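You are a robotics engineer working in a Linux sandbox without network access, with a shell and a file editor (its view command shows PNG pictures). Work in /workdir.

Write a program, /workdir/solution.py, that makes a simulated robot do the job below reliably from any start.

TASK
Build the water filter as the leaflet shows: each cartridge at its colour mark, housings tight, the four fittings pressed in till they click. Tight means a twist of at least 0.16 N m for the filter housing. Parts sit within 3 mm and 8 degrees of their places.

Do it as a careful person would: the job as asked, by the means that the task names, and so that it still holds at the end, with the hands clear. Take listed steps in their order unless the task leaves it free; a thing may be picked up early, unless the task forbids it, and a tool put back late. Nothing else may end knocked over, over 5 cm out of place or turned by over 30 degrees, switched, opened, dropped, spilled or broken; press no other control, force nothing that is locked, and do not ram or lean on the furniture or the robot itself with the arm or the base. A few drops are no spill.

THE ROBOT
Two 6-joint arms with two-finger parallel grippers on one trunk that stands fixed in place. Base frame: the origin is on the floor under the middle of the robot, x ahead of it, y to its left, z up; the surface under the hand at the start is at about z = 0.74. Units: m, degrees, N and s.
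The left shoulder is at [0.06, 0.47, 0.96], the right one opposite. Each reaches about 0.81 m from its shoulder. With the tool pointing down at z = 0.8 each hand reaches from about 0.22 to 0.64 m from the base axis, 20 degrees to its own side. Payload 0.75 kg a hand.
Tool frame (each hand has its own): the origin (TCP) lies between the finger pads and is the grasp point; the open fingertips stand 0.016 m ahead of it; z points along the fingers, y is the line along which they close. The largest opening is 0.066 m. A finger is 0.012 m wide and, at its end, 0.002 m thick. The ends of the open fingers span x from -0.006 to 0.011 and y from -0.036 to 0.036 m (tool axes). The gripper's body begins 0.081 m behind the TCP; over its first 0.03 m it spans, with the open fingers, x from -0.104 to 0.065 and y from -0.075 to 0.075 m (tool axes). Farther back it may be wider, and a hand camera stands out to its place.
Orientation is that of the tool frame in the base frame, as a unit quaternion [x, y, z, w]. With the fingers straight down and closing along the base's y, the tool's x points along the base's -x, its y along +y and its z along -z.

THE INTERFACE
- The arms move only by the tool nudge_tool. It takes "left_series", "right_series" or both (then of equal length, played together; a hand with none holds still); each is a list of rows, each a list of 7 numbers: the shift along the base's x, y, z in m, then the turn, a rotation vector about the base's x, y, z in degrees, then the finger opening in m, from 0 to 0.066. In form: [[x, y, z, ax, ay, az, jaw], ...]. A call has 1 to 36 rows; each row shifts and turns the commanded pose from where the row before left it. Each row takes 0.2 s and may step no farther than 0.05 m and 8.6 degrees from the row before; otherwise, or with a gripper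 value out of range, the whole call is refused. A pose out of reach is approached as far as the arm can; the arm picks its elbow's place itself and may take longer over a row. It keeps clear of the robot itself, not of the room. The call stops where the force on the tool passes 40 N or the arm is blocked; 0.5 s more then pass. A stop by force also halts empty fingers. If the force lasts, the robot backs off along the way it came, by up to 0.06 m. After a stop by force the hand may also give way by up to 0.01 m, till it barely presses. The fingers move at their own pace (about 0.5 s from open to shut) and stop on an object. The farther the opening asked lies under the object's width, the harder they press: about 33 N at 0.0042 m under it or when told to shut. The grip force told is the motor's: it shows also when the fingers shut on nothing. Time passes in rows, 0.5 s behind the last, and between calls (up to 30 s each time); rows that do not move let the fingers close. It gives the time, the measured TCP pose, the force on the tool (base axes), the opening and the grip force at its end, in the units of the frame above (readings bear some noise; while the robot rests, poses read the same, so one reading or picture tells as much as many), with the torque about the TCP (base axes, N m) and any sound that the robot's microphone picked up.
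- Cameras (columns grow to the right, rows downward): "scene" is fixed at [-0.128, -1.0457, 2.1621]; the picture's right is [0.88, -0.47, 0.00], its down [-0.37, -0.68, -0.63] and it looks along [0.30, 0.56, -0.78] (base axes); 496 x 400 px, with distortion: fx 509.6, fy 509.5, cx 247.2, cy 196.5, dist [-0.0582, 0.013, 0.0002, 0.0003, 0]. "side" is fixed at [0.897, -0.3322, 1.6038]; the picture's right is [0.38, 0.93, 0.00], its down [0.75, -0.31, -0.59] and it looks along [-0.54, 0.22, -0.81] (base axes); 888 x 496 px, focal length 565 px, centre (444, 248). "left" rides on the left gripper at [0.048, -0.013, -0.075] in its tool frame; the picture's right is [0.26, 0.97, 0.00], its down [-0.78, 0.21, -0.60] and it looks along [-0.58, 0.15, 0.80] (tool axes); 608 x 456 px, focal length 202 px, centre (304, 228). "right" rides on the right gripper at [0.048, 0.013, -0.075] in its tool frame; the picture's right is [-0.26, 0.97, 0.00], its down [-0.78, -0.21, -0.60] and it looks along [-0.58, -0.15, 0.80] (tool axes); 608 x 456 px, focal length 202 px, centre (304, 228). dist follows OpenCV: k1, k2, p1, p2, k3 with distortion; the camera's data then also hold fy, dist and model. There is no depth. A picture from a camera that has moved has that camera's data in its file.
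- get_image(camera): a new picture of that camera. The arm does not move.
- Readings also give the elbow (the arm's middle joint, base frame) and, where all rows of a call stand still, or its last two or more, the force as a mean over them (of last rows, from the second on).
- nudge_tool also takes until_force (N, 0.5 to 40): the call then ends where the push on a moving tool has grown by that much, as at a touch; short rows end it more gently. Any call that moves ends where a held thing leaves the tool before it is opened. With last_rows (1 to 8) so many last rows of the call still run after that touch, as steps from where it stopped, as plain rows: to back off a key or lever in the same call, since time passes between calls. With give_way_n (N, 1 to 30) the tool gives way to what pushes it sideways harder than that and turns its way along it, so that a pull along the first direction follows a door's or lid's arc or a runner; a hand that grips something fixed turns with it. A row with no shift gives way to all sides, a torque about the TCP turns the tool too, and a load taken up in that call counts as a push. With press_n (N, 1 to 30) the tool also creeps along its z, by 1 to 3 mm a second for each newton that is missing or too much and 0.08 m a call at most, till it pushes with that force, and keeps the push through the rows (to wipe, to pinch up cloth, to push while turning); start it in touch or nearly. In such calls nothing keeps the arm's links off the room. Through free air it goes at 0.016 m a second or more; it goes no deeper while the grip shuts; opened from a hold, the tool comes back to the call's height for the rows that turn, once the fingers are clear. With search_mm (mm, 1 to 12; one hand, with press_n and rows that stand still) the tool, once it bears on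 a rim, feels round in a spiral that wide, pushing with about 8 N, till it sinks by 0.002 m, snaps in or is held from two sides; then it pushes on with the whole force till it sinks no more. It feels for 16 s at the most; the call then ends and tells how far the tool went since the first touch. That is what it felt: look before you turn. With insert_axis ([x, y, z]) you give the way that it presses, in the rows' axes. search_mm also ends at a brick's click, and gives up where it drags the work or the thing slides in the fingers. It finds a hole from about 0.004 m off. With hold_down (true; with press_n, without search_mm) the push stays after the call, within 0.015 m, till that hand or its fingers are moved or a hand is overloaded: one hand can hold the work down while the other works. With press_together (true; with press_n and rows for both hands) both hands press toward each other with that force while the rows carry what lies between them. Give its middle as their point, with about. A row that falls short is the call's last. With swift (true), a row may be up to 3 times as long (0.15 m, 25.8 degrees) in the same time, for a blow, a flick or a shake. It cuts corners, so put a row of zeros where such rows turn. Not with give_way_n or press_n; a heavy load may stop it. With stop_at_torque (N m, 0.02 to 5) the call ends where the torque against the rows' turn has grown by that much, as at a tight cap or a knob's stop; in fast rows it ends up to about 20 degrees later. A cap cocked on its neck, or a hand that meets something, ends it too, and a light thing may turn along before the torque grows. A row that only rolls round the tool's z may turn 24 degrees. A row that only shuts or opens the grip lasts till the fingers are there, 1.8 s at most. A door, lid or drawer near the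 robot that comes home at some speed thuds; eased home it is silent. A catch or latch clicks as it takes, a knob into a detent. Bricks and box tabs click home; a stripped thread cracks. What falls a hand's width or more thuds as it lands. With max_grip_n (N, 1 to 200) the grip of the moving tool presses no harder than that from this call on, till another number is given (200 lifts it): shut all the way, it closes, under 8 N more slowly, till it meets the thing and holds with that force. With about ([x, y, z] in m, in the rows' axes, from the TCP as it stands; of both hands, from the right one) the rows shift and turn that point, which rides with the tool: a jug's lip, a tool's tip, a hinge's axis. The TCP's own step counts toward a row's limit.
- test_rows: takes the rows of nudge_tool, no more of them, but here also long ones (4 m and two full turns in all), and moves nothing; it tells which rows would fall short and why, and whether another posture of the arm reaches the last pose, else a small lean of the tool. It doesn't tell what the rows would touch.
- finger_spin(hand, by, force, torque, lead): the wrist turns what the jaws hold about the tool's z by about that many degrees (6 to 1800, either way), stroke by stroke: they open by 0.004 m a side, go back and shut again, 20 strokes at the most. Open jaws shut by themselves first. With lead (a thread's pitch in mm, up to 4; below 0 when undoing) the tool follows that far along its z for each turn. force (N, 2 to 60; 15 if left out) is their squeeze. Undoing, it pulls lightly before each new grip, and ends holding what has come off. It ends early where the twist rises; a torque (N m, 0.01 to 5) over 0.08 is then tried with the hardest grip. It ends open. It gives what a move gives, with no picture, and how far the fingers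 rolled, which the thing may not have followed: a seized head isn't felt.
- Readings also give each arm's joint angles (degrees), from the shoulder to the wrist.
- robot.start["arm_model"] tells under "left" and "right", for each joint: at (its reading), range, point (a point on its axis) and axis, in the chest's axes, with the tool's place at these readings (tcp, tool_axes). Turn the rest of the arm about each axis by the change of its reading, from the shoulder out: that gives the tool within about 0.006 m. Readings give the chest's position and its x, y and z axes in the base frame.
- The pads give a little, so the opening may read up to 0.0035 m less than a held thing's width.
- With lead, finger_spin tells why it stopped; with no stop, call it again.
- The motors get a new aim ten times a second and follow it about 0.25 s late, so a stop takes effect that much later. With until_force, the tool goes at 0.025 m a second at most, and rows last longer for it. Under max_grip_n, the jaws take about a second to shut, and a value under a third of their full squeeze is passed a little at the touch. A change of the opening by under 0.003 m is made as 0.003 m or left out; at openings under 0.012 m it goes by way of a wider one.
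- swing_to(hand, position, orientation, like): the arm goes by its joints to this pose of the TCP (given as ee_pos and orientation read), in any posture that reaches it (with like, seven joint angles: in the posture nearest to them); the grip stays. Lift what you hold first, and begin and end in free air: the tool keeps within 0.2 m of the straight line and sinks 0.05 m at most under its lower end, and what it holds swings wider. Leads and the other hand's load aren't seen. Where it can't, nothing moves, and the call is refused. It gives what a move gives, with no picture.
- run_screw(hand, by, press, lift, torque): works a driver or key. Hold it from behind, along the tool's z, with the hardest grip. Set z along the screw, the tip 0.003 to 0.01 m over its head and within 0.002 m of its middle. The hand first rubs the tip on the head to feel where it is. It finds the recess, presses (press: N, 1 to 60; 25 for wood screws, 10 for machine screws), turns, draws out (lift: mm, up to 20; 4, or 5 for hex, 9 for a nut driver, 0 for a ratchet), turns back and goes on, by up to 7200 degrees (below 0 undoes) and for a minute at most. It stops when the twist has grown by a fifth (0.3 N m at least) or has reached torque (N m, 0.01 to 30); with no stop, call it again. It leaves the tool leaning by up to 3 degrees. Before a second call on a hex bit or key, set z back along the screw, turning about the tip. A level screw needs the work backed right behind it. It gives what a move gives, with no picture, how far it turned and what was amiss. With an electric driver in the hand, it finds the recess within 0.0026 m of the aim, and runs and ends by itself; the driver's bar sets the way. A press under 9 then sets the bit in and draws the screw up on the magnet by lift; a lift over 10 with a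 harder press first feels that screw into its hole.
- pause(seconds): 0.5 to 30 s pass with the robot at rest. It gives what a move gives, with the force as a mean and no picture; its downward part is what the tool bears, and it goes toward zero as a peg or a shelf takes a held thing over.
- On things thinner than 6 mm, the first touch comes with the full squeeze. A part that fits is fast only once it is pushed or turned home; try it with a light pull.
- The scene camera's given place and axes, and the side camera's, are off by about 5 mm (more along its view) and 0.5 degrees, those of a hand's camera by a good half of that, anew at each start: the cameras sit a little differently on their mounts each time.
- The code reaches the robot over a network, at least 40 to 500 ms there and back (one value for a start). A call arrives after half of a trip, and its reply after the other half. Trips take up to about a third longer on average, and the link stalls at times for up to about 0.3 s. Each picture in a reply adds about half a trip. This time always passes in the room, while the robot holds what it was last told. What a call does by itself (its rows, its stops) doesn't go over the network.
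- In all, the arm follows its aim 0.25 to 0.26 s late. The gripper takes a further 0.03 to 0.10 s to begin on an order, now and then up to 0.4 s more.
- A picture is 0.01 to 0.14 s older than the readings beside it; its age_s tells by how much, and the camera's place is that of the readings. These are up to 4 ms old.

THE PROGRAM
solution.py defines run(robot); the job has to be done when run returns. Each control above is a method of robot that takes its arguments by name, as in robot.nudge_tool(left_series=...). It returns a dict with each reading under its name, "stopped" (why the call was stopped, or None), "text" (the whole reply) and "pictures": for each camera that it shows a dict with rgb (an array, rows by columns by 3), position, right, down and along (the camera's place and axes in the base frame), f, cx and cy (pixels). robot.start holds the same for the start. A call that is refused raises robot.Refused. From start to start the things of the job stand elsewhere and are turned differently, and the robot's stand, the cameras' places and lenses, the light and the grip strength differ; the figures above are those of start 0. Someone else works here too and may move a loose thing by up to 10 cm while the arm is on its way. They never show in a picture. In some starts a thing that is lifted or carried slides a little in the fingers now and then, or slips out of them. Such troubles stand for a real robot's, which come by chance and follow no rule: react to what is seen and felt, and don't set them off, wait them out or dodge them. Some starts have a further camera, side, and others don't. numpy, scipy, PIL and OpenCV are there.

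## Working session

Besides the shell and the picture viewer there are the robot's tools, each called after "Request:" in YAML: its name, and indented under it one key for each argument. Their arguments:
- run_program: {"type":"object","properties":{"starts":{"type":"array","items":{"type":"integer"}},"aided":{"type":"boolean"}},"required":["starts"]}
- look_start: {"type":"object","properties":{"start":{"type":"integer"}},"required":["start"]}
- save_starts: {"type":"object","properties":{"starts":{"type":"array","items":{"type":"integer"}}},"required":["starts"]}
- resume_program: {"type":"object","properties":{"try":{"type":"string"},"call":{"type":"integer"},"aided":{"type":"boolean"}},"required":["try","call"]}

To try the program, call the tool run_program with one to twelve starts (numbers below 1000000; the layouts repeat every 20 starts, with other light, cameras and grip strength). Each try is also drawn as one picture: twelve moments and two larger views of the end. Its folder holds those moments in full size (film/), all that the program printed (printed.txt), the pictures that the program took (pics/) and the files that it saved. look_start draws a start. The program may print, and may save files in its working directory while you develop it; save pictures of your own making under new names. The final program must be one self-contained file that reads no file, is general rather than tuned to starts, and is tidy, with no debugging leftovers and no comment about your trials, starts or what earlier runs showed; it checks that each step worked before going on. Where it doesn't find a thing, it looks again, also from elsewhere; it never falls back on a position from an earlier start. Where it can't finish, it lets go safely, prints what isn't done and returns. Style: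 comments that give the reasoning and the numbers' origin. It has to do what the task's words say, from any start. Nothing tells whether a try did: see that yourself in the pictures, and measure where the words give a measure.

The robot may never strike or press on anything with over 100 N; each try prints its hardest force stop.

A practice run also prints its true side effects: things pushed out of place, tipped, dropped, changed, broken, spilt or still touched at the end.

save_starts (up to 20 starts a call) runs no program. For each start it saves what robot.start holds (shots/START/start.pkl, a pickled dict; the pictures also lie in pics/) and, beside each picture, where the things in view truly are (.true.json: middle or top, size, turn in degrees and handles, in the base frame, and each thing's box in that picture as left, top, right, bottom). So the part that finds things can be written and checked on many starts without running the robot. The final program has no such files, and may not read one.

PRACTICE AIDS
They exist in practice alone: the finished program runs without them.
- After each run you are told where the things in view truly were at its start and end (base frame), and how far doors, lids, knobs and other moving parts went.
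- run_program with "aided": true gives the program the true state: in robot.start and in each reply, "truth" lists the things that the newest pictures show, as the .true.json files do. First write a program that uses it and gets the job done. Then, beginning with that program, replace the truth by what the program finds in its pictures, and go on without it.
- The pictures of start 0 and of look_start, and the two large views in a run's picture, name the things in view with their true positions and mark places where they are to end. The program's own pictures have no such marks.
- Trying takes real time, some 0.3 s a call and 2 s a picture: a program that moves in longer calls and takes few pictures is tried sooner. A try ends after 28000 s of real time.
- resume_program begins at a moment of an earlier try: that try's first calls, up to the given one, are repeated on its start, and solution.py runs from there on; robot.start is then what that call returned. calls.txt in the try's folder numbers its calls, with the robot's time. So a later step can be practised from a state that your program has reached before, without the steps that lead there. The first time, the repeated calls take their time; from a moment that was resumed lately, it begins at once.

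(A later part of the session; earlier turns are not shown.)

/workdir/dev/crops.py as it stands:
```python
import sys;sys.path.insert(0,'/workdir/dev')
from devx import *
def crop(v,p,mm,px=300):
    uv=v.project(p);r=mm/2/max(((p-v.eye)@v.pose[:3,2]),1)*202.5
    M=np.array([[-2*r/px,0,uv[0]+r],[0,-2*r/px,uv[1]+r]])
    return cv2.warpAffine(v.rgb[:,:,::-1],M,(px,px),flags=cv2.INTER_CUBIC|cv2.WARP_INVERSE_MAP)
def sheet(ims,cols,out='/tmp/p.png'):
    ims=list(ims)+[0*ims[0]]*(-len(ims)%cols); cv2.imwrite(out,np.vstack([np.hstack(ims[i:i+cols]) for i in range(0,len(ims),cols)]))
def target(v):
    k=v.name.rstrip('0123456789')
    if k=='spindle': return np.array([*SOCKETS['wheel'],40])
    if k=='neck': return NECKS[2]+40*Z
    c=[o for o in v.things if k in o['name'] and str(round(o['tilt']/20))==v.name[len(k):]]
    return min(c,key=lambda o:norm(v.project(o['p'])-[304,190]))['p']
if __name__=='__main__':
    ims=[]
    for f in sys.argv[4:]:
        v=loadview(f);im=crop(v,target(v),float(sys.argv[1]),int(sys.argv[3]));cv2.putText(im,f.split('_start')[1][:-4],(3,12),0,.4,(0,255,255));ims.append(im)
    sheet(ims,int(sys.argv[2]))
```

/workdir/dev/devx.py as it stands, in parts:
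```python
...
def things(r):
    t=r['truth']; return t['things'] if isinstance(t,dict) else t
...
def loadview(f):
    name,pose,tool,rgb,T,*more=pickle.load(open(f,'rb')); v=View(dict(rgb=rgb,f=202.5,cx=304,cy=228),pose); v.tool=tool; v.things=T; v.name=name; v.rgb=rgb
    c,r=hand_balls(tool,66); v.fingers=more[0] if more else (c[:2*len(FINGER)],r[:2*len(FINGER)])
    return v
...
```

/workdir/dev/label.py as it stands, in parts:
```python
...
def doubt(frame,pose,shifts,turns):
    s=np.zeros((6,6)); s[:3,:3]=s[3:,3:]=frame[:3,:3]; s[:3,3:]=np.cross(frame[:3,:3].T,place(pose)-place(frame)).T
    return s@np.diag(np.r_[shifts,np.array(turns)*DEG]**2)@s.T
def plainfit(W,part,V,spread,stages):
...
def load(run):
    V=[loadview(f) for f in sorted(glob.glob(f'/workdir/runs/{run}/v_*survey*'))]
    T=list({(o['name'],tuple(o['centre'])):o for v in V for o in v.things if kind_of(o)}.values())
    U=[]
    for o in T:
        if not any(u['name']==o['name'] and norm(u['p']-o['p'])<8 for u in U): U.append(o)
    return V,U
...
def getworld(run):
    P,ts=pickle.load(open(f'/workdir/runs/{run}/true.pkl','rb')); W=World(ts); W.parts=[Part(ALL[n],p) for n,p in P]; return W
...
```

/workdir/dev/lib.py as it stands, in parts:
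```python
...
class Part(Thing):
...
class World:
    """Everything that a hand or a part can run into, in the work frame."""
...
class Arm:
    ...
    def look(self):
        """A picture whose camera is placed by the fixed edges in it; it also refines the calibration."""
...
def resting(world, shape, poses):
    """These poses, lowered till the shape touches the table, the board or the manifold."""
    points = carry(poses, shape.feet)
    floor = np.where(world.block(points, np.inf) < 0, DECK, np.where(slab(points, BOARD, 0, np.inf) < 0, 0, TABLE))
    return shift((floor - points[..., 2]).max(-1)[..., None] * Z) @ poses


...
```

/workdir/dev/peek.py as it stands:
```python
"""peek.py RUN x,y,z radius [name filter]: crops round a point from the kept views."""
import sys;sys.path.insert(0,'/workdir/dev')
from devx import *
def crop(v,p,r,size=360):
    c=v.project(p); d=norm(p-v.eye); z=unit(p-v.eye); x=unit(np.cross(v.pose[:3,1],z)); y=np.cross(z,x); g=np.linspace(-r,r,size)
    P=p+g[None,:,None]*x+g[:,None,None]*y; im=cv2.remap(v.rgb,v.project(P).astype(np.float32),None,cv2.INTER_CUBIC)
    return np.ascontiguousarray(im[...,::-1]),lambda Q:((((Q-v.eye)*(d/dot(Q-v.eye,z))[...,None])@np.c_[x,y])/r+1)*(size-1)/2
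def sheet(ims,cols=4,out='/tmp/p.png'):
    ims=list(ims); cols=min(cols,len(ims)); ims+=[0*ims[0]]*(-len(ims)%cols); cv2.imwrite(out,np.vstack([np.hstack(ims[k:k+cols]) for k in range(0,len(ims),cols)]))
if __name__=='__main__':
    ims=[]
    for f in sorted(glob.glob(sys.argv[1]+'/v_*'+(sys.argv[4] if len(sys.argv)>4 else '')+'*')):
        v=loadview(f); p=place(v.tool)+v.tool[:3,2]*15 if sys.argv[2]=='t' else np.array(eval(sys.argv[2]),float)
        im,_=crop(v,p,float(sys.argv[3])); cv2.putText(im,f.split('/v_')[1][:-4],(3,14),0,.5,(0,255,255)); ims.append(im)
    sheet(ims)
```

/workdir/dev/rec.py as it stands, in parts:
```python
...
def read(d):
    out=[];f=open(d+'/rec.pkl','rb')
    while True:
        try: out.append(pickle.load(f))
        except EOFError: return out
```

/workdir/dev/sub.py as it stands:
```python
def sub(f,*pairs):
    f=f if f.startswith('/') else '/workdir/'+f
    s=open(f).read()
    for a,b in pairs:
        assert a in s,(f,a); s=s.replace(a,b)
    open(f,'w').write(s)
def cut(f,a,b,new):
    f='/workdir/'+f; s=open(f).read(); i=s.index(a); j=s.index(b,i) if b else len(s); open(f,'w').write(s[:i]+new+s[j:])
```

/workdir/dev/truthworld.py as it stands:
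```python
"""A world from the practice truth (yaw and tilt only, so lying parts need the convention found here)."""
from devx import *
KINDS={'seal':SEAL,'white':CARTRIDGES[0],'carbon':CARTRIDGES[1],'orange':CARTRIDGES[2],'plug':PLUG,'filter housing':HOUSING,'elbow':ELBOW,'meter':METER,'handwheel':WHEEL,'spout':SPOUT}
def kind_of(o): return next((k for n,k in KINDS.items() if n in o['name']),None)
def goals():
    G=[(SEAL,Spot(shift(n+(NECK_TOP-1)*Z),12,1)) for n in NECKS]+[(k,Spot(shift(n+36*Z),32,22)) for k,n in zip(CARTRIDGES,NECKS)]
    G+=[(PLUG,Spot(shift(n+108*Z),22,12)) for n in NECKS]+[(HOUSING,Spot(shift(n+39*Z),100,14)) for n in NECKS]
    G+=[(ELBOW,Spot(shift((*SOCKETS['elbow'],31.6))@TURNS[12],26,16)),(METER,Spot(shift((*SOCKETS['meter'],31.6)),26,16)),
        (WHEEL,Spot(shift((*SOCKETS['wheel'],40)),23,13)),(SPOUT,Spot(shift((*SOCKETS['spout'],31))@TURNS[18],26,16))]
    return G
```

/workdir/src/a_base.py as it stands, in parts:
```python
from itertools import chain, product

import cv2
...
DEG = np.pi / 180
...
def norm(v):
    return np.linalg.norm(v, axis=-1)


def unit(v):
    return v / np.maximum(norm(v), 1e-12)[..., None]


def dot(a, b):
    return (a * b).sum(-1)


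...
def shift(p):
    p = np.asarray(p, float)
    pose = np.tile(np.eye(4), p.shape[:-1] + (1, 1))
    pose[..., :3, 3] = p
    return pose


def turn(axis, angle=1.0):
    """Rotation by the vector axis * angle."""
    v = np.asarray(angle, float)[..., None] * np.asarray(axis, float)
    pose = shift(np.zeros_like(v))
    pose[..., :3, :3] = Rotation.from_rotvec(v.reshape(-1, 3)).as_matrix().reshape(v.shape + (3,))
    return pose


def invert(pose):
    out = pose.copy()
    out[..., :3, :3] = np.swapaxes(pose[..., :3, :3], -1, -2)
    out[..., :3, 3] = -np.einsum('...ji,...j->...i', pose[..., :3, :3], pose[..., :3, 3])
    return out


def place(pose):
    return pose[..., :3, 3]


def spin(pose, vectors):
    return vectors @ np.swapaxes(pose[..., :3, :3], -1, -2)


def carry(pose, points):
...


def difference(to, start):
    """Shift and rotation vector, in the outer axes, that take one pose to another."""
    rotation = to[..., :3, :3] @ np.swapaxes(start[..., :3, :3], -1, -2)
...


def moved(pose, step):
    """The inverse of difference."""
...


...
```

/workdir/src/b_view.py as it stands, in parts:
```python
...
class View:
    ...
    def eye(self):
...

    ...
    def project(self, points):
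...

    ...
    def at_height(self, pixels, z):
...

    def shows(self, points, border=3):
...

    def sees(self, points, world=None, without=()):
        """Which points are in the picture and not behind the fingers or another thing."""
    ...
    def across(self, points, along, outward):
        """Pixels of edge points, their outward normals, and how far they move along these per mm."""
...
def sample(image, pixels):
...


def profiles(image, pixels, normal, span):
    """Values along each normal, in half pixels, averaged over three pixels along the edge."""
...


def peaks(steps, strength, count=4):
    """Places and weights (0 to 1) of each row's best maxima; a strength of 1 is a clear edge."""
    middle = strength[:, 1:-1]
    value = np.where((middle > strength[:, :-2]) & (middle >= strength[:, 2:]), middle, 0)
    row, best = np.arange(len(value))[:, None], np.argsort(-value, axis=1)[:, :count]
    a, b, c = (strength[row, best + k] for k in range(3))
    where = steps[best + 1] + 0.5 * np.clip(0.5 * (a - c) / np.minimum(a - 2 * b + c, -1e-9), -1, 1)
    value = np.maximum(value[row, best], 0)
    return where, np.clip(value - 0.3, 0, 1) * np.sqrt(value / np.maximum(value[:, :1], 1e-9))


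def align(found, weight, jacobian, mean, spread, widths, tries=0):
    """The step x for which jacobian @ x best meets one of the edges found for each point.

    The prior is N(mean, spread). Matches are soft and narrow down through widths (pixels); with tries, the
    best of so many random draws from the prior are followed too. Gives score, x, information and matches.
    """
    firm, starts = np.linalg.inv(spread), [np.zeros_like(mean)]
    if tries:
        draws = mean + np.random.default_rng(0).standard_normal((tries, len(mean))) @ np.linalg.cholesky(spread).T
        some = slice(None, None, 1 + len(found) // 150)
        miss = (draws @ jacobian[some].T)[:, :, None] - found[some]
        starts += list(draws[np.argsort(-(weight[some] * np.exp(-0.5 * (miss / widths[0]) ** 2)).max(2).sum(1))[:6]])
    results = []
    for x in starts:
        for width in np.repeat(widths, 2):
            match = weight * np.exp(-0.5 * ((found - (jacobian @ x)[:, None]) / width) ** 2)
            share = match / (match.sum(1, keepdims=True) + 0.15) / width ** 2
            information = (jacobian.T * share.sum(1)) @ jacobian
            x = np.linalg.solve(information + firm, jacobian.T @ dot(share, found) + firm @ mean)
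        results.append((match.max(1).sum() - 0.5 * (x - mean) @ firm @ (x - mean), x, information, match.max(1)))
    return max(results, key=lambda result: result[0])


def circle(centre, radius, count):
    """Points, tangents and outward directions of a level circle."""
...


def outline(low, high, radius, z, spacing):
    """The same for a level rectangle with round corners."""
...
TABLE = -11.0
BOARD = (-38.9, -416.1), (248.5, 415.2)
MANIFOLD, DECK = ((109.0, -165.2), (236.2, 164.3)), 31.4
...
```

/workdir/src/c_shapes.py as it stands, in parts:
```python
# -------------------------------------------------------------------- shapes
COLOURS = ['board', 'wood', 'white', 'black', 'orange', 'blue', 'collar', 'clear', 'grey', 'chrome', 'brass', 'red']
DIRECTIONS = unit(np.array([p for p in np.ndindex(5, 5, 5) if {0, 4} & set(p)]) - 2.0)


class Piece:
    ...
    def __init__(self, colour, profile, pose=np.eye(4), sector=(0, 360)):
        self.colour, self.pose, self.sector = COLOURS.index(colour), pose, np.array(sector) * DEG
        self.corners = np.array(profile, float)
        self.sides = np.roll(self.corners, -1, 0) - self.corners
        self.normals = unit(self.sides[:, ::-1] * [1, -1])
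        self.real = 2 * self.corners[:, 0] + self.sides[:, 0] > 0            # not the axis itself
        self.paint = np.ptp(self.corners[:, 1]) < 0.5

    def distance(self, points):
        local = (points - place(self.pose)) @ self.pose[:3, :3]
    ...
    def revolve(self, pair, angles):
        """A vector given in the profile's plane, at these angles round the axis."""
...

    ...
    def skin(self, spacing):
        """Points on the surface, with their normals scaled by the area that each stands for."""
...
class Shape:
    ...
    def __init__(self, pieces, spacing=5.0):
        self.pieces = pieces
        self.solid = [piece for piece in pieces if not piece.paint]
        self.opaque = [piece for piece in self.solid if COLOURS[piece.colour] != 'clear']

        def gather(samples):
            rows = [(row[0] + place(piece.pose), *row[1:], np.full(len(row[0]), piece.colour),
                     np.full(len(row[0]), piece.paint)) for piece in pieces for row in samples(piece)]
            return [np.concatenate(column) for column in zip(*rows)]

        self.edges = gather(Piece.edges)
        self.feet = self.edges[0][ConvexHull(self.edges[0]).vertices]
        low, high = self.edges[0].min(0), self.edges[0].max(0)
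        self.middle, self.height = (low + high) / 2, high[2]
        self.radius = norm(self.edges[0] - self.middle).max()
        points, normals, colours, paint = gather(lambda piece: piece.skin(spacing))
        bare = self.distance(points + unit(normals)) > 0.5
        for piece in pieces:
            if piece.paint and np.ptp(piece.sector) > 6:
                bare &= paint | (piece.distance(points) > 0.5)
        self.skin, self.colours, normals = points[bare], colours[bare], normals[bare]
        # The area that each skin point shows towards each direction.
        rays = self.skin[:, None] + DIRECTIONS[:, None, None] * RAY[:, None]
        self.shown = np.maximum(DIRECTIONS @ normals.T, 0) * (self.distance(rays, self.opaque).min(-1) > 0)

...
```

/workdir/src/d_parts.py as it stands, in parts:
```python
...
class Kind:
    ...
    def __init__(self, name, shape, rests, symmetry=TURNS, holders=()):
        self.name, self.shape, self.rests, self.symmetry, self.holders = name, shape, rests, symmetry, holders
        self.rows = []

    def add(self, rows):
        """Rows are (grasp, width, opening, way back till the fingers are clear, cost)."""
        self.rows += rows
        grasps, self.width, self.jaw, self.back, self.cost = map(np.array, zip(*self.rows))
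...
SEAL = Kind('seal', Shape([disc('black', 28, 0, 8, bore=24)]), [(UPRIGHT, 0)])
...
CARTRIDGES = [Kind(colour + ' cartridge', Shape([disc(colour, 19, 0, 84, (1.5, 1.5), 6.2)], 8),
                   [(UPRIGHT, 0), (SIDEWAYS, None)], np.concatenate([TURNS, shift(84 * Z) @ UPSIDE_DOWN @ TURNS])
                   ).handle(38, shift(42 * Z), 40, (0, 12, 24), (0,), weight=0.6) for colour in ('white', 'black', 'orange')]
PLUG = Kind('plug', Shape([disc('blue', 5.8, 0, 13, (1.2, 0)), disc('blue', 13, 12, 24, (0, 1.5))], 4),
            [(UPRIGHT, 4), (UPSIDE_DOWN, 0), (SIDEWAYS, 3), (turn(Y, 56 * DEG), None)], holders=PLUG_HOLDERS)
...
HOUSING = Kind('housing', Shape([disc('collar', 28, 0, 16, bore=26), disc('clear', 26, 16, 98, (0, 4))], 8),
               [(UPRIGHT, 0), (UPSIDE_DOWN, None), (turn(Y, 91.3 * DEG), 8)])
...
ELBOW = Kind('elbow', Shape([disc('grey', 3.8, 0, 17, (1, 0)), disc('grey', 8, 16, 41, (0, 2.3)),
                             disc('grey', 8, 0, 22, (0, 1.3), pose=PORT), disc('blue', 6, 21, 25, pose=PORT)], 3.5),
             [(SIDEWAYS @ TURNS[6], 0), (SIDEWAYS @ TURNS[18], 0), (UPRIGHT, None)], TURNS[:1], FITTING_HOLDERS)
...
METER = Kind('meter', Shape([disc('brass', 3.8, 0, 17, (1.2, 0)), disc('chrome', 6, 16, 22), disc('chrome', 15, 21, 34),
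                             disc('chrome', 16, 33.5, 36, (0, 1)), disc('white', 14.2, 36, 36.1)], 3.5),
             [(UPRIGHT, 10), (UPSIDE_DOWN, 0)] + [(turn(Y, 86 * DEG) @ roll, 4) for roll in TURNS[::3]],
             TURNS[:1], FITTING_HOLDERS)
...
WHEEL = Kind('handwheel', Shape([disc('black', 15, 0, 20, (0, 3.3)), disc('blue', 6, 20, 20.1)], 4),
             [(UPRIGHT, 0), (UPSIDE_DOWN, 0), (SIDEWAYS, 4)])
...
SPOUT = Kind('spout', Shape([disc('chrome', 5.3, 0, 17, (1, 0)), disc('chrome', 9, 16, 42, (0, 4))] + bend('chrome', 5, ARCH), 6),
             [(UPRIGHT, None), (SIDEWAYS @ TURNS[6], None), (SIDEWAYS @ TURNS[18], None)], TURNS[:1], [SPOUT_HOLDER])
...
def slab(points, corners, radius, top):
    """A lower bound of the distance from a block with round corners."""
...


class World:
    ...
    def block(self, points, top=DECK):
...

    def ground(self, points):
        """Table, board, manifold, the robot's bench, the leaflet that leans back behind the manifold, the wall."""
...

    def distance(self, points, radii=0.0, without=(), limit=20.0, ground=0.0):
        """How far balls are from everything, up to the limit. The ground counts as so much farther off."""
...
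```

View /tmp/p.png

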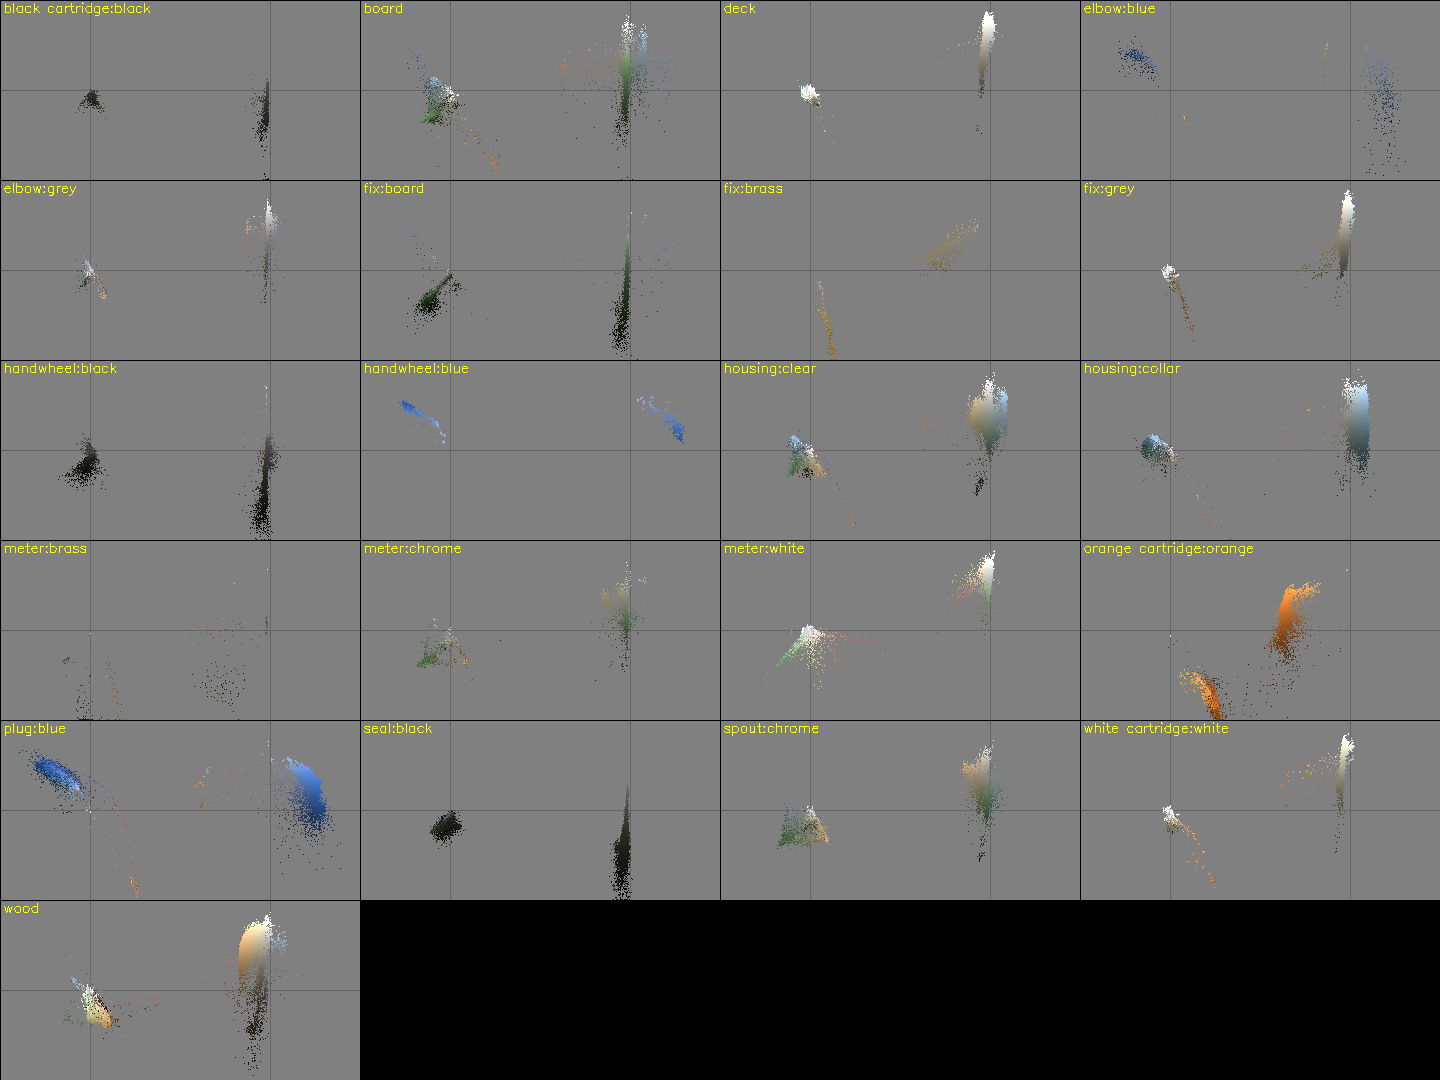

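```bash
cd /workdir/dev && cat > unwrap.py <<'E'
from label import *
from peek import sheet
ims=[]
def plane(v,o,u,w,r,size=360):
    g=np.linspace(-r,r,size); P=o+g[None,:,None]*u+g[:,None,None]*w
    return np.ascontiguousarray(cv2.remap(v.rgb,v.project(P).astype(np.float32),None,cv2.INTER_CUBIC)[...,::-1])
def gridlines(im,r,step):
    for k in np.arange(-r//step*step,r+1,step):
        c=int((k/r+1)*179.5); im[::4,min(max(c,0),359)]=(255,0,255); im[min(max(c,0),359),::4]=(255,0,255)
    return im
# dial, drawn with truth yaw -90 as reference, seen from the robot (up = +x)
for f in ('v_042_pre','v_069_after'):
    v=loadview('../runs/027_start14/%s.pkl'%f); o=[t for t in v.things if 'meter' in t['name']][0]; Rz=turn(Z,(o['yaw']+90)*DEG)
    part=Part(METER,shift(o['p']+[.45,-.45,-18])@Rz); W=World(np.eye(4)@shift([-371,-10,-751])); m,p=plainfit(W,part,[v],doubt(part.pose,part.pose,[.6,.6,.2],[.01]*3),[(3,(1,))]*2)
    ims.append(gridlines(plane(v,carry(p,36*Z),-Rz[:3,1],-Rz[:3,0],20),20,5))
V,T=load('026_start14')
for y in (115.75,27.75,-60.25):
    c=np.array([109,y,16.]); v=max([v for v in V if v.sees(c[None])[0]],key=lambda v:-unit(v.eye-c)[0]*-1*-1/norm(v.eye-c)**2)
    ims.append(gridlines(plane(v,c,-Y,-Z,40),40,10))
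for run in ('026_start14','026_start12','013_start4'):
    V,T=load(run); c=np.array([190,-335,75.]); v=max([v for v in V if v.sees(c[None]+70*Z)[0] and v.sees(c[None]-70*Z)[0]],key=lambda v:abs(unit(v.eye-c)[0])/norm(v.eye-c))
    im=plane(v,c,-Y,-Z,80); sp=[p for p in getworld(run).parts if p.kind is SPOUT][0]; o=carry(sp.pose,sp.shape.outline(carry(invert(sp.pose),v.eye))[0]); r=unit(o-v.eye); q=v.eye+r*((190-v.eye[0])/r[:,0])[:,None]-c
    px=((np.c_[-q[:,1],-q[:,2]]/80+1)*179.5).astype(int).clip(0,359); im[px[:,1],px[:,0]]=(0,0,255); ims.append(im)
for run in ('026_start14','026_start17','013_start0','013_start3'):
    V,T=load(run); g=np.linspace(-750,750,360); P=np.array([150,0,TABLE])-g[None,:,None]*Y-g[:,None,None]*X; S=[]
    for v in V:
        im=sample(v.image,v.project(P)); ok=v.sees(P.reshape(-1,3)).reshape(360,360)&(((P-v.eye)@v.pose[:3,2])>0); im[~ok]=np.nan; S.append(im)
    im=np.ascontiguousarray((np.nan_to_num(np.nanmedian(S,0))*255).astype(np.uint8)[...,::-1]); ims.append(gridlines(im,750,150))
sheet(ims,4)
E
python3 unwrap.py 2>&1 | grep -v -i warn
```

```text
  im=np.ascontiguousarray((np.nan_to_num(np.nanmedian(S,0))*255).astype(np.uint8)[...,::-1]); ims.append(gridlines(im,750,150))
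```

View /tmp/p.png

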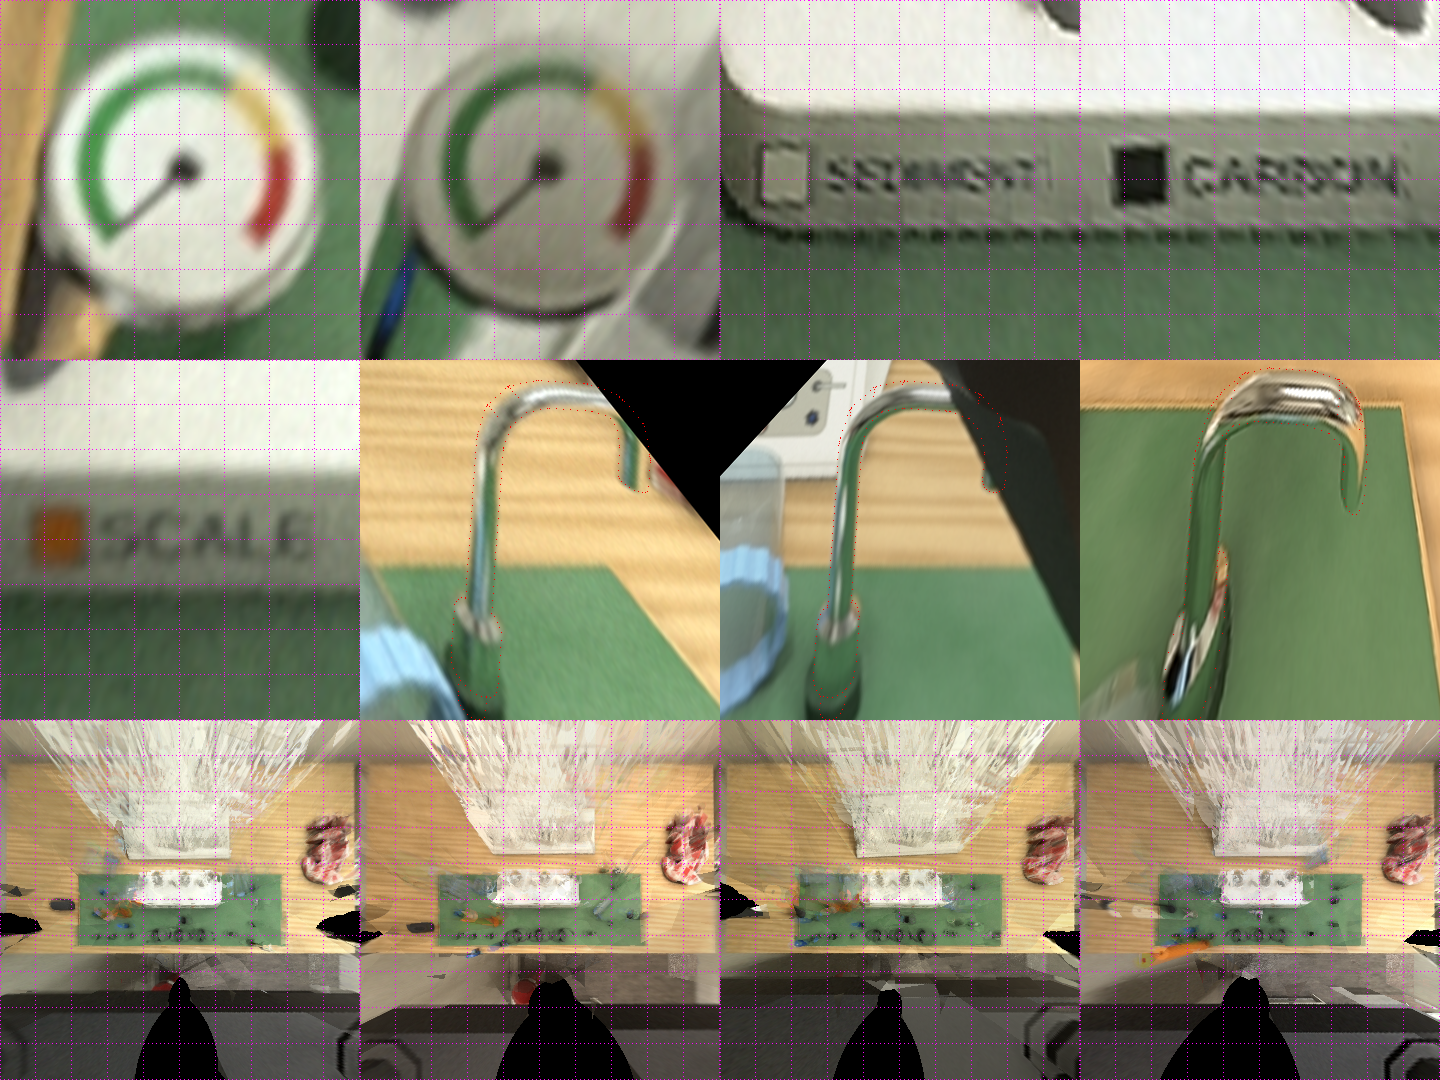

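```bash
cd /workdir && cat dev/dims.py | head -40 && python3 - <<'E'
import sys; sys.path.insert(0,'dev')
from sub import *
sub('src/a_base.py',("from itertools import chain, product\n","from functools import cached_property\nfrom itertools import chain, product\n"))
cut('src/c_shapes.py',"COLOURS = ","DIRECTIONS",'''# A tint is (log red/green, log blue/green, log brightness) in a picture that is balanced so that the board reads
# GREEN. Means and spreads are from sample pictures under varied light. Chrome mirrors whatever is round it.
GREEN = np.array([0.39, 0.50, 0.36])
TINTS = {'board': ((-0.23, -0.31, -0.95), (0.035, 0.045, 0.35)), 'wood': ((0.19, -0.33, -0.5), (0.05, 0.07, 0.35)),
         'white': ((0.02, -0.08, -0.35), (0.035, 0.07, 0.33)), 'black': ((-0.01, -0.11, -1.75), (0.06, 0.08, 0.45)),
         'orange': ((0.51, -0.84, -0.95), (0.10, 0.16, 0.38)), 'blue': ((-0.42, 0.45, -0.85), (0.13, 0.13, 0.40)),
         'collar': ((-0.16, 0.06, -0.6), (0.06, 0.065, 0.35)), 'clear': ((-0.06, -0.11, -0.6), (0.09, 0.08, 0.27)),
         'brass': ((0.15, -0.8, -1.1), (0.2, 0.22, 0.5)), 'chrome': ((-0.08, -0.22, -0.8), (0.17, 0.14, 0.5))}
COLOURS = list(TINTS)
MEANS, SPREADS = np.array(list(TINTS.values()), np.float32).transpose(1, 0, 2)
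''')
s=open('src/c_shapes.py').read()
s=s.replace("        self.pieces = pieces\n","        self.pieces = pieces\n")
s+='''
    @cached_property
    def probes(self):
        """For each direction, spots spread evenly over what is seen from there and a halo round it, with colours."""
        points, colours = [], []
        for direction, shown in zip(DIRECTIONS, self.shown):
            inner = np.searchsorted(np.cumsum(shown), (np.arange(SPOTS) + 0.5) / SPOTS * shown.sum())
            edge, _, outward, colour = self.outline(self.middle + 500 * direction)
            halo = edge + 3.5 * unit(outward - (outward @ direction)[:, None] * direction)
            free = np.nonzero(self.distance(halo[:, None] + np.arange(-90, 90, 3)[:, None] * direction).min(1) > 1)[0]
            outer = free[np.linspace(0, len(free) - 1, SPOTS // 2).astype(int)]
            points.append(np.r_[self.skin[inner], halo[outer]])
            colours.append(np.r_[self.colours[inner], colour[outer]])
        return np.array(points), np.array(colours)
'''
s=s.replace("if {0, 4} & set(p)]) - 2.0)\n","if {0, 4} & set(p)]) - 2.0)\nSPOTS = 40\n")
open('src/c_shapes.py','w').write(s)
s=open('src/d_parts.py').read().replace("'grey'","'white'"); open('src/d_parts.py','w').write(s)
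s=open('src/g_sight.py').read()
s+='''

def likeness(tints, colours):
    """How much tints look like colours, from 0 to 1."""
    miss = (tints - MEANS[colours]) / SPREADS[colours]
    return 1 / (1 + (dot(miss, miss) / 10) ** 2)


def balance(view, world, gain):
    """Gives the view its tints. The gain that it returns serves for a later view that shows too little board."""
    points = np.stack(np.broadcast_arrays(np.arange(-33, 245, 14.0)[:, None], np.arange(-410, 411, 14.0), 0), -1).reshape(-1, 3)
    points = points[(world.block(points, np.inf) > 3) & (norm(points - view.eye) < 500)]
    image = cv2.GaussianBlur(view.image, (0, 0), 0.6)
    colours = sample(image, view.project(points)[None])[0][view.sees(points, world)]
    colours = colours[colours[:, 1] > 1.08 * colours[:, ::2].max(1)]
    if len(colours) > 20:
        gain = GREEN / np.median(colours, axis=0)
    logs = np.log(image * np.float32(gain) + 0.03)
    view.tints = np.dstack([logs[..., 0] - logs[..., 1], logs[..., 2] - logs[..., 1], logs.mean(2)])
    return gain


class Evidence:
    """What a view, at half its size, says for and against each colour of a part that is not among the known things."""

    def __init__(self, view, world, part):
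        self.view = view
        tints = view.tints[::2, ::2]
        pixels = np.stack(np.meshgrid(*(np.arange(0, size, 2.0) for size in view.size)), -1)
        self.ground = ground = view.at_height(pixels, 0)
        board, deck = slab(ground, BOARD, 0, 1), np.minimum(world.block(ground), world.block(view.at_height(pixels, DECK), 99))
        table = (ground[..., 0] > -72) & (norm(ground[..., :2]) < 700) & (world.ground(ground + 5 * Z) > 3)
        usual = np.max([np.where(where, likeness(tints, COLOURS.index(colour)), 0) for colour, where in
                        (('board', board < 3), ('wood', board > -3), ('white', deck < 3))], axis=0)
        covered = np.zeros(usual.shape, np.uint8)
        for thing in world.fixtures + world.parts:
            if thing is not part and view.shows(thing.middle, -150):
                for piece in thing.shape.solid:
                    corners = view.project(carry(thing.pose, piece.hull)).clip(-2000, 2000) / 2
                    cv2.fillConvexPoly(covered, cv2.convexHull(corners.round().astype(np.int32)), 1)
        for centre, radius in zip(*view.fingers):
            size = (radius + 2) / norm(centre - view.eye) * view.focal[0] * 0.6
            cv2.circle(covered, tuple((view.project(centre) / 2).clip(-2000, 2000).astype(int).tolist()), int(size), 1, -1)
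        bare = 1 - cv2.dilate(covered, np.ones((2, 2), np.uint8))
        self.colours = np.unique(part.shape.colours)
        like = np.dstack([likeness(tints, colour) for colour in self.colours])
        self.pro = like * ((1 - usual) * (table | (deck < 0)) * bare)[..., None]
        self.maps = np.float32(np.stack([self.pro, (1 - like) * bare[..., None], bare[..., None] + 0 * like], -1))

    def weigh(self, shape, poses):
        """For each pose, the sum of the evidence and of its weight."""
        eyes = carry(invert(poses), self.view.eye) - shape.middle
        points, colours = (table[(eyes @ DIRECTIONS.T).argmax(1)] for table in shape.probes)
        pixels = (self.view.project(carry(poses, points)) / 2 + 0.5).clip(-1, 999).astype(int)
        inside = ((pixels >= 0) & (pixels < self.maps.shape[1::-1])).all(-1)
        pixels[~inside] = 0
        pro, contra, bare = np.moveaxis(self.maps[pixels[..., 1], pixels[..., 0], np.searchsorted(self.colours, colours)], -1, 0) * inside
        weight = np.minimum(200 / norm(eyes), 1.3) ** 2 / SPOTS
        return weight * ((pro - contra)[:, :SPOTS].sum(1) - pro[:, SPOTS:].sum(1)), weight * bare[:, :SPOTS].sum(1)


def guesses(world, views, part, zone, count=8):
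    """Likely resting poses whose middles are in the zone, a function of points.

    Random poses that put a spot of the part on a pixel of its colour are bred for a few generations.
    """
    shape, rng = part.shape, world.rng
    rests = np.array([rest for rest, _ in part.kind.rests])
    evidence = [Evidence(view, world, part) for view in views]

    def score(poses):
        total, middles = np.zeros((2, len(poses))), carry(poses, shape.middle)
        for one in evidence:
            near = one.view.shows(middles, -30) & (norm(middles - one.view.eye) < 520)
            total[:, near] += one.weigh(shape, poses[near])
        return np.where(zone(middles), total[0] / (total[1] + 0.25), -1)

    def distinct(poses, scores, count, apart):
        marks, kept = carry(poses, part.kind.marks), []
        for _ in range(count):
            kept.append(scores.argmax())
            gaps = norm(marks[:, None] - carry(poses[kept[-1]] @ part.kind.symmetry[::12], part.kind.marks)).max(2).min(1)
            scores = np.where(gaps < apart, -2, scores)
        return poses[kept]

    poses = []
    for one, k in product(evidence, range(len(evidence[0].colours))):
        chance = (one.pro[..., k] ** 2 * (one.pro[..., k] > 0.3) * zone(one.ground, 100) * (norm(one.ground - one.view.eye) < 520)).ravel()
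        number = int(min(chance.sum(), 5000 / len(evidence) ** 0.5 / len(one.colours)))
        if number:
            rows, columns = np.unravel_index(rng.choice(len(chance), number, p=chance / chance.sum()), one.pro.shape[:2])
            attitude = turn(Z, rng.uniform(0, 2 * np.pi, number)) @ rests[rng.integers(len(rests), size=number)]
            spots = np.einsum('nij,nj->ni', attitude[:, :3, :3], rng.choice(shape.skin[shape.colours == one.colours[k]], number))
            heights = spots[:, 2] - (attitude[:, 2, :3] @ shape.feet.T).min(1) + TABLE * (one.ground[rows, columns, 0] > 1e9)
            poses.append(shift(one.view.at_height(2.0 * np.c_[columns, rows], heights) - spots) @ attitude)
    if not poses:
        return []
    poses = np.concatenate(poses)
    poses = poses[zone(carry(poses, shape.middle))]
    if not len(poses):
        return []
    poses = resting(world, shape, poses)
    for keep, sizes in ((60, (6, 15)), (30, (4, 10)), (16, (2.5, 6)), (12, (1.5, 3))):
        poses = np.repeat(distinct(poses, score(poses), keep, 10), 25, axis=0)
        steps = rng.standard_normal((len(poses), 3)) * (np.arange(len(poses)) % 25 > 0)[:, None]
        middles = carry(poses, shape.middle)
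        poses = resting(world, shape, shift(middles + steps * [sizes[0], sizes[0], 0]) @ turn(Z, steps[:, 2] * sizes[1] * DEG) @ shift(-middles) @ poses)
    poses = distinct(poses, score(poses), count, 10)
    return [(value, pose) for value, pose in zip(score(poses), poses)]


def doubt(frame, pose, shifts, turns):
    """The covariance of a pose that may have shifted along a frame's axes and turned (degrees) about them."""
    slope = block_diag(frame[:3, :3], frame[:3, :3])
    slope[:3, 3:] = np.cross(frame[:3, :3].T, place(pose) - place(frame)).T
    return slope @ np.diag(np.r_[shifts, np.array(turns) * DEG] ** 2) @ slope.T


def fit(world, views, part, prior, spread, sizes):
    """Moves a pose till the part's outline lies on edges that have its colour inside; sizes are how far (mm) to look.

    Gives the share of the outline that fits, the pose and its covariance.
    """
    pose, lenient = prior, [COLOURS.index('chrome'), COLOURS.index('clear')]
    for size in sizes:
        rows = []
        for view in views:
            points, along, outward, colours = part.shape.outline(carry(invert(pose), view.eye))
            points = carry(pose, points)
            seen = view.sees(points, world, [part])
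            if seen.sum() > 4:
                scale = view.focal[0] / norm(points[seen] - view.eye).mean()
                pixels, normal, gain = view.across(points[seen], spin(pose, along[seen]), spin(pose, outward[seen]))
                steps, values = profiles(view.image, pixels, normal, max(int(size * scale), 1) + 3)
                strength = norm(2 * gaussian_filter1d(np.sqrt(values), 1.5, axis=1, order=1)) / 0.04
                like = likeness(profiles(view.tints, pixels, normal, steps[-1] + 2)[1], colours[seen, None])
                gate = np.where(np.isin(colours[seen, None], lenient), 0.8, (0.15 + 0.85 * like[:, :-8]) * (1 - 0.4 * like[:, 8:]))
                found, weight = peaks(steps, strength, gate)
                unit_size = max(scale * size / 2.5, 1)
                rows.append((found / unit_size, weight, np.c_[gain, np.cross(points[seen] - place(pose), gain)] / unit_size))
        if not rows:
            return 0.0, prior, spread
        columns = [np.concatenate(column) for column in zip(*rows)]
        _, x, information, matched = align(*columns, difference(prior, pose), spread, (1.5, 1), 300 * (size > 4))
        pose = moved(pose, x)
    return matched.sum() / (len(matched) + 5), pose, np.linalg.inv(information / 3 + np.linalg.inv(spread))
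'''
open('src/g_sight.py','w').write(s)
cut('src/b_view.py','def peaks(','def align','''def peaks(steps, strength, gate=1.0):
    """Places and weights (0 to 1) of each row's four best maxima. A strength of 1 is a clear edge; a gate weighs them."""
    middle = strength[:, 1:-1]
    value = np.where((middle > strength[:, :-2]) & (middle >= strength[:, 2:]), np.maximum(middle, 0), 0)
    weight = np.clip(value - 0.3, 0, 1) * (gate + 0 * strength)[:, 1:-1]
    row, best = np.arange(len(value))[:, None], np.argsort(-weight ** 2 * value, axis=1)[:, :4]
    a, b, c = (strength[row, best + k] for k in range(3))
    where = steps[best + 1] + 0.5 * np.clip(0.5 * (a - c) / np.minimum(a - 2 * b + c, -1e-9), -1, 1)
    value = value[row, best]
    return where, weight[row, best] * np.sqrt(np.minimum(value / np.maximum(value[:, :1], 1e-9), 1))


''')
sub('src/c_shapes.py',("        self.paint = np.ptp(self.corners[:, 1]) < 0.5\n","        self.paint = np.ptp(self.corners[:, 1]) < 0.5\n        self.hull = place(pose) + np.vstack([self.revolve(corner, np.arange(12) * np.pi / 6) for corner in self.corners])\n"))
sub('src/d_parts.py',("        self.rows = []\n\n","""        self.rows = []
        # Points that tell two poses apart: the ends of the axis, and one beside it unless the part is round.
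        self.marks = np.array([0 * Z, shape.height * Z, shape.middle * [2.5, 2.5, 1]])

"""))
E
python3 dev/build.py && cat > dev/dettest.py <<'E'
from label import *
RUNS=['013_start%d'%k for k in range(10)]+['026_start%d'%k for k in range(10,20)]
def prep(run):
    W=getworld(run); V,_=load(run); P=W.parts; W.parts=[]; g=np.ones(3)
    for v in V: g=balance(v,W,g)
    return W,V,P
def zone(p,margin=0): return (p[...,0]>-80-margin)&(p[...,0]<400+margin)&(abs(p[...,1])<560+margin)
def gap(k,a,b): return norm(carry(a@k.symmetry[::12],k.marks)-carry(b,k.marks)).max(1).min()
if __name__=='__main__':
  for run in sys.argv[1:]:
    W,V,P=prep(run)
    for k,n in ((CARTRIDGES[2],1),(PLUG,3),(HOUSING,3),(CARTRIDGES[1],1),(SEAL,3),(CARTRIDGES[0],1),(WHEEL,1),(ELBOW,1),(METER,1),(SPOUT,1)):
        part=Part(k,np.eye(4)); t=time.time(); G=guesses(W,V,part,zone); t1=time.time()-t; T=[p for p in P if p.kind is k]; out=[]
        for s,pose in G:
            c=carry(pose,k.shape.middle); near=sorted([v for v in V if v.sees(c[None])[0]],key=lambda v:norm(v.eye-c))[:4]
            m,p2,_=fit(W,near,part,pose,doubt(shift(c),pose,[2,2,1],[3,3,6]),(5,2.5,1.2))
            out.append('%.2f/%.2f(%.0f,%.0f)'%(s,m,min(gap(k,pose,q.pose) for q in T),min(gap(k,p2,q.pose) for q in T)))
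        print(run[-2:],k.name[:5],'%.1f %.1f'%(t1,time.time()-t-t1),' '.join(out),flush=True); W.parts+=T
E
cd dev; python3 dettest.py 026_start17 013_start2
```

```text
"""Fit the shapes' dimensions to the close-ups."""
import sys;sys.path.insert(0,'/workdir/dev')
from crops import *
SIDE=turn(Y,np.pi/2)
B={
'cartridge':(lambda p:[disc('white',p[0],0,p[1],(p[2],p[2]),p[3])],[19,84,1.2,7]),
'plug':(lambda p:[disc('blue',p[0],0,p[1]+1,(p[2],0)),disc('blue',p[3],p[1],p[4],(0,1.8))],[5.6,12.1,1,13,24]),
'housing':(lambda p:[disc('collar',p[0],0,p[1],bore=p[2]),disc('clear',p[3],p[1],p[4],(0,p[5]))],[27.5,16.1,24.5,25.5,98,4]),
'meter':(lambda p:[disc('brass',p[0],0,p[1]+1,(p[2],0)),disc('chrome',p[3],p[1],p[4]+1),disc('chrome',p[5],p[4],p[6]+1),disc('chrome',p[7],p[6],p[8],(0,p[9])),disc('white',p[10],p[8],p[8]+.1)],[3.8,14.2,1.3,6,19.1,15,33,16,36,1.2,13.5]),
'handwheel':(lambda p:[disc('black',p[0],0,p[1],(0,p[2])),disc('blue',p[3],p[1],p[1]+.1)],[14.4,20,3.1,5.5]),
'elbow':(lambda p:[disc('grey',p[0],0,p[1]+1,(p[2],0)),disc('grey',p[3],p[1],p[4],(0,p[5])),disc('grey',p[6],0,p[7],(0,p[11]),pose=shift(p[8]*Z)@SIDE),disc('blue',p[9],p[7]-1,p[10],pose=shift(p[8]*Z)@SIDE)],[3.8,14.2,1,8,41,2,7.5,22.1,33,6,25,1]),
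'spout':(lambda p:[disc('chrome',5.3,0,15,(1,0)),Piece('chrome',[(0,14),(p[0],14),(p[0],p[1]),(p[2],p[3]),(0,p[3])])]+bend('chrome',p[4],[(0,38),(0,p[5])]+[(p[6+2*k],p[7+2*k]) for k in range(8)]),[9,36.1,5.5,42.2,5.1,112.1,3,125,10,135,21,140,32.5,141,44,140.2,55,135,62,125.2,65,106]),
}
def rows(S,pose,v,span,S2=()):
    pts,al,out,col=S.outline(carry(invert(pose),v.eye))
    P=carry(pose,pts); ok=v.shows(P)&(sample(v.blind,v.project(P))<.01)&(P[:,2]>v.floor)
    if ok.sum()<3: return np.zeros((0,4)),np.zeros((0,4)),np.zeros((0,6+len(S2))),np.zeros((0,2))
    pts,P=pts[ok],P[ok]
    pix,n,gain=v.across(P,spin(pose,al[ok]),spin(pose,out[ok]))
    steps,c=profiles(v.image,pix,n,span)
    found,w=peaks(steps,norm(2*gaussian_filter1d(np.sqrt(c),1.5,axis=1,order=1))/.04)
    J=np.c_[gain,np.cross(P-place(pose),gain)]
    if S2:
        from scipy.spatial import cKDTree
        idx=cKDTree(S.edges[0]).query(pts)[1]
        J=np.c_[J,np.array([dot(gain,spin(pose,(e[idx]-pts)/1e-4)) for e in S2]).T]
    return found,w,J,pix
def fit(S,pose,V,stages=((8,(3,2)),(4,(1.5,1)),(3,(1,))),sd=(2,4)):
    prior=pose; c=spin(pose,S.middle); G=np.eye(6); G[:3,3:]=np.cross(np.eye(3),c).T*-1
    G[:3,3:]=np.array([np.cross(c,a) for a in np.eye(3)]).T
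    spread=G@np.diag(np.r_[[sd[0]]*3,[sd[1]*DEG]*3]**2)@G.T
    for span,widths in stages:
        f,w,J,_=map(np.concatenate,zip(*[rows(S,pose,v,span) for v in V]))
        s,x,I,m=align(f,w,J,difference(prior,pose),spread,widths); pose=moved(pose,x)
    return m.mean(),pose,spread
def groups(kind):
    for run in ('0','2','16'):
        F=sorted(glob.glob(f'/workdir/runs/009_start{run}/v_*_{kind}*.pkl'))
        for i in range(0,len(F),3):
            V=[loadview(f) for f in F[i:i+3]]
17 orang 1.7 0.4 0.73/0.77(1,1) 0.28/0.59(11,2) 0.22/0.76(11,1) 0.20/0.76(9,1) 0.19/0.12(69,70) 0.17/0.20(68,70) 0.16/0.19(68,70) 0.16/0.15(69,73)
17 plug 1.3 0.3 0.52/0.73(1,1) 0.50/0.42(18,22) 0.50/0.33(19,21) 0.48/0.59(16,15) 0.45/0.43(18,19) 0.44/0.61(16,14) 0.44/0.34(20,21) 0.43/0.59(1,1)
17 housi 3.0 0.3 0.59/0.44(2,0) 0.58/0.33(5,2) 0.53/0.36(6,0) 0.51/0.44(9,0) 0.48/0.42(1,1) 0.47/0.23(14,10) 0.46/0.34(10,1) 0.44/0.44(13,0)
17 black 1.3 0.2 0.51/0.70(3,1) 0.41/0.70(12,1) 0.37/0.70(13,1) 0.36/0.70(11,1) 0.35/0.70(11,1) 0.29/0.51(15,7) 0.28/0.69(18,1) 0.26/0.70(16,1)
17 seal 1.2 0.2 0.00/0.04(300,300) 0.00/0.04(285,283) -0.10/0.50(12,6) -0.13/0.32(11,9) -0.13/0.39(10,10) -0.24/0.44(13,5) -0.25/0.04(311,310) -0.25/0.05(298,299)
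17 white 1.7 0.3 0.54/0.76(1,1) 0.26/0.75(10,1) 0.24/0.58(12,2) 0.22/0.69(10,1) 0.21/0.73(11,1) 0.16/0.33(12,13) 0.11/0.24(69,70) 0.10/0.24(69,68)
17 handw 1.1 0.2 0.55/0.66(1,1) 0.35/0.54(18,15) 0.33/0.61(20,22) 0.29/0.49(19,16) 0.28/0.41(18,14) 0.23/0.37(17,14) 0.22/0.40(17,14) 0.15/0.35(19,15)
17 elbow 1.2 0.2 0.23/0.44(38,36) 0.19/0.27(31,31) 0.18/0.26(46,45) 0.18/0.24(33,34) 0.18/0.25(34,32) 0.18/0.25(41,41) 0.17/0.21(45,46) 0.16/0.09(349,345)
17 meter 1.7 0.3 0.43/0.38(41,39) 0.41/0.32(36,33) 0.39/0.36(42,36) 0.39/0.40(35,33) 0.38/0.37(40,38) 0.38/0.37(41,39) 0.38/0.49(1,1) 0.36/0.38(32,32)
17 spout 2.1 0.5 0.27/0.39(13,12) 0.26/0.43(5,3) 0.24/0.36(32,33) 0.23/0.33(68,67) 0.22/0.34(54,59) 0.22/0.07(259,259) 0.20/0.08(257,260) 0.20/0.06(265,266)
t2 orang 1.4 0.3 0.67/0.85(2,1) 0.44/0.85(8,1) 0.35/0.80(13,1) 0.27/0.85(10,1) 0.24/0.85(10,1) 0.18/0.26(12,14) 0.12/0.16(70,70) 0.11/0.25(68,70)
t2 plug 1.1 0.2 0.69/0.70(4,1) 0.67/0.49(21,24) 0.67/0.55(26,24) 0.67/0.56(28,30) 0.66/0.65(16,16) 0.65/0.68(1,1) 0.65/0.45(23,26) 0.64/0.60(25,26)
t2 housi 3.1 0.4 0.46/0.42(6,0) 0.45/0.49(2,1) 0.42/0.42(6,0) 0.38/0.41(3,1) 0.35/0.42(17,0) 0.35/0.42(9,1) 0.33/0.41(13,0) 0.32/0.32(11,4)
t2 black 1.3 0.2 0.52/0.79(5,0) 0.45/0.80(7,0) 0.42/0.79(8,0) 0.41/0.79(7,0) 0.37/0.79(16,0) 0.35/0.79(14,1) 0.33/0.75(12,2) 0.32/0.61(16,6)
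t2 seal 1.3 0.3 -0.06/0.33(11,11) -0.09/0.51(11,6) -0.17/0.40(11,7) -0.20/0.44(12,5) -0.25/0.08(281,279) -0.30/0.43(16,6) -0.30/0.32(16,6) -0.31/0.16(211,211)
t2 white 1.7 0.3 0.55/0.81(1,1) 0.25/0.69(10,1) 0.20/0.45(648,647) 0.18/0.34(625,623) 0.18/0.47(642,641) 0.18/0.54(638,635) 0.17/0.80(10,1) 0.16/0.39(619,616)
t2 handw 1.4 0.3 0.43/0.66(1,1) 0.27/0.62(20,22) 0.21/0.50(19,15) 0.19/0.56(19,15) 0.19/0.41(18,14) 0.13/0.43(17,14) 0.11/0.31(17,14) 0.08/0.37(18,17)
t2 elbow 1.4 0.3 0.51/0.63(2,1) 0.35/0.30(42,43) 0.33/0.21(383,382) 0.32/0.64(9,1) 0.32/0.23(393,395) 0.30/0.19(377,372) 0.29/0.35(36,32) 0.29/0.20(366,366)
t2 meter 1.8 0.3 0.33/0.48(2,2) 0.27/0.22(370,374) 0.26/0.20(355,356) 0.26/0.22(379,377) 0.25/0.20(388,387) 0.25/0.20(344,345) 0.24/0.21(365,365) 0.24/0.17(391,388)
t2 spout 1.5 0.5 0.31/0.48(7,2) 0.23/0.39(11,11) 0.21/0.20(663,658) 0.19/0.11(766,767) 0.19/0.20(247,247) 0.19/0.30(188,189) 0.18/0.26(217,213) 0.18/0.18(748,749)
```

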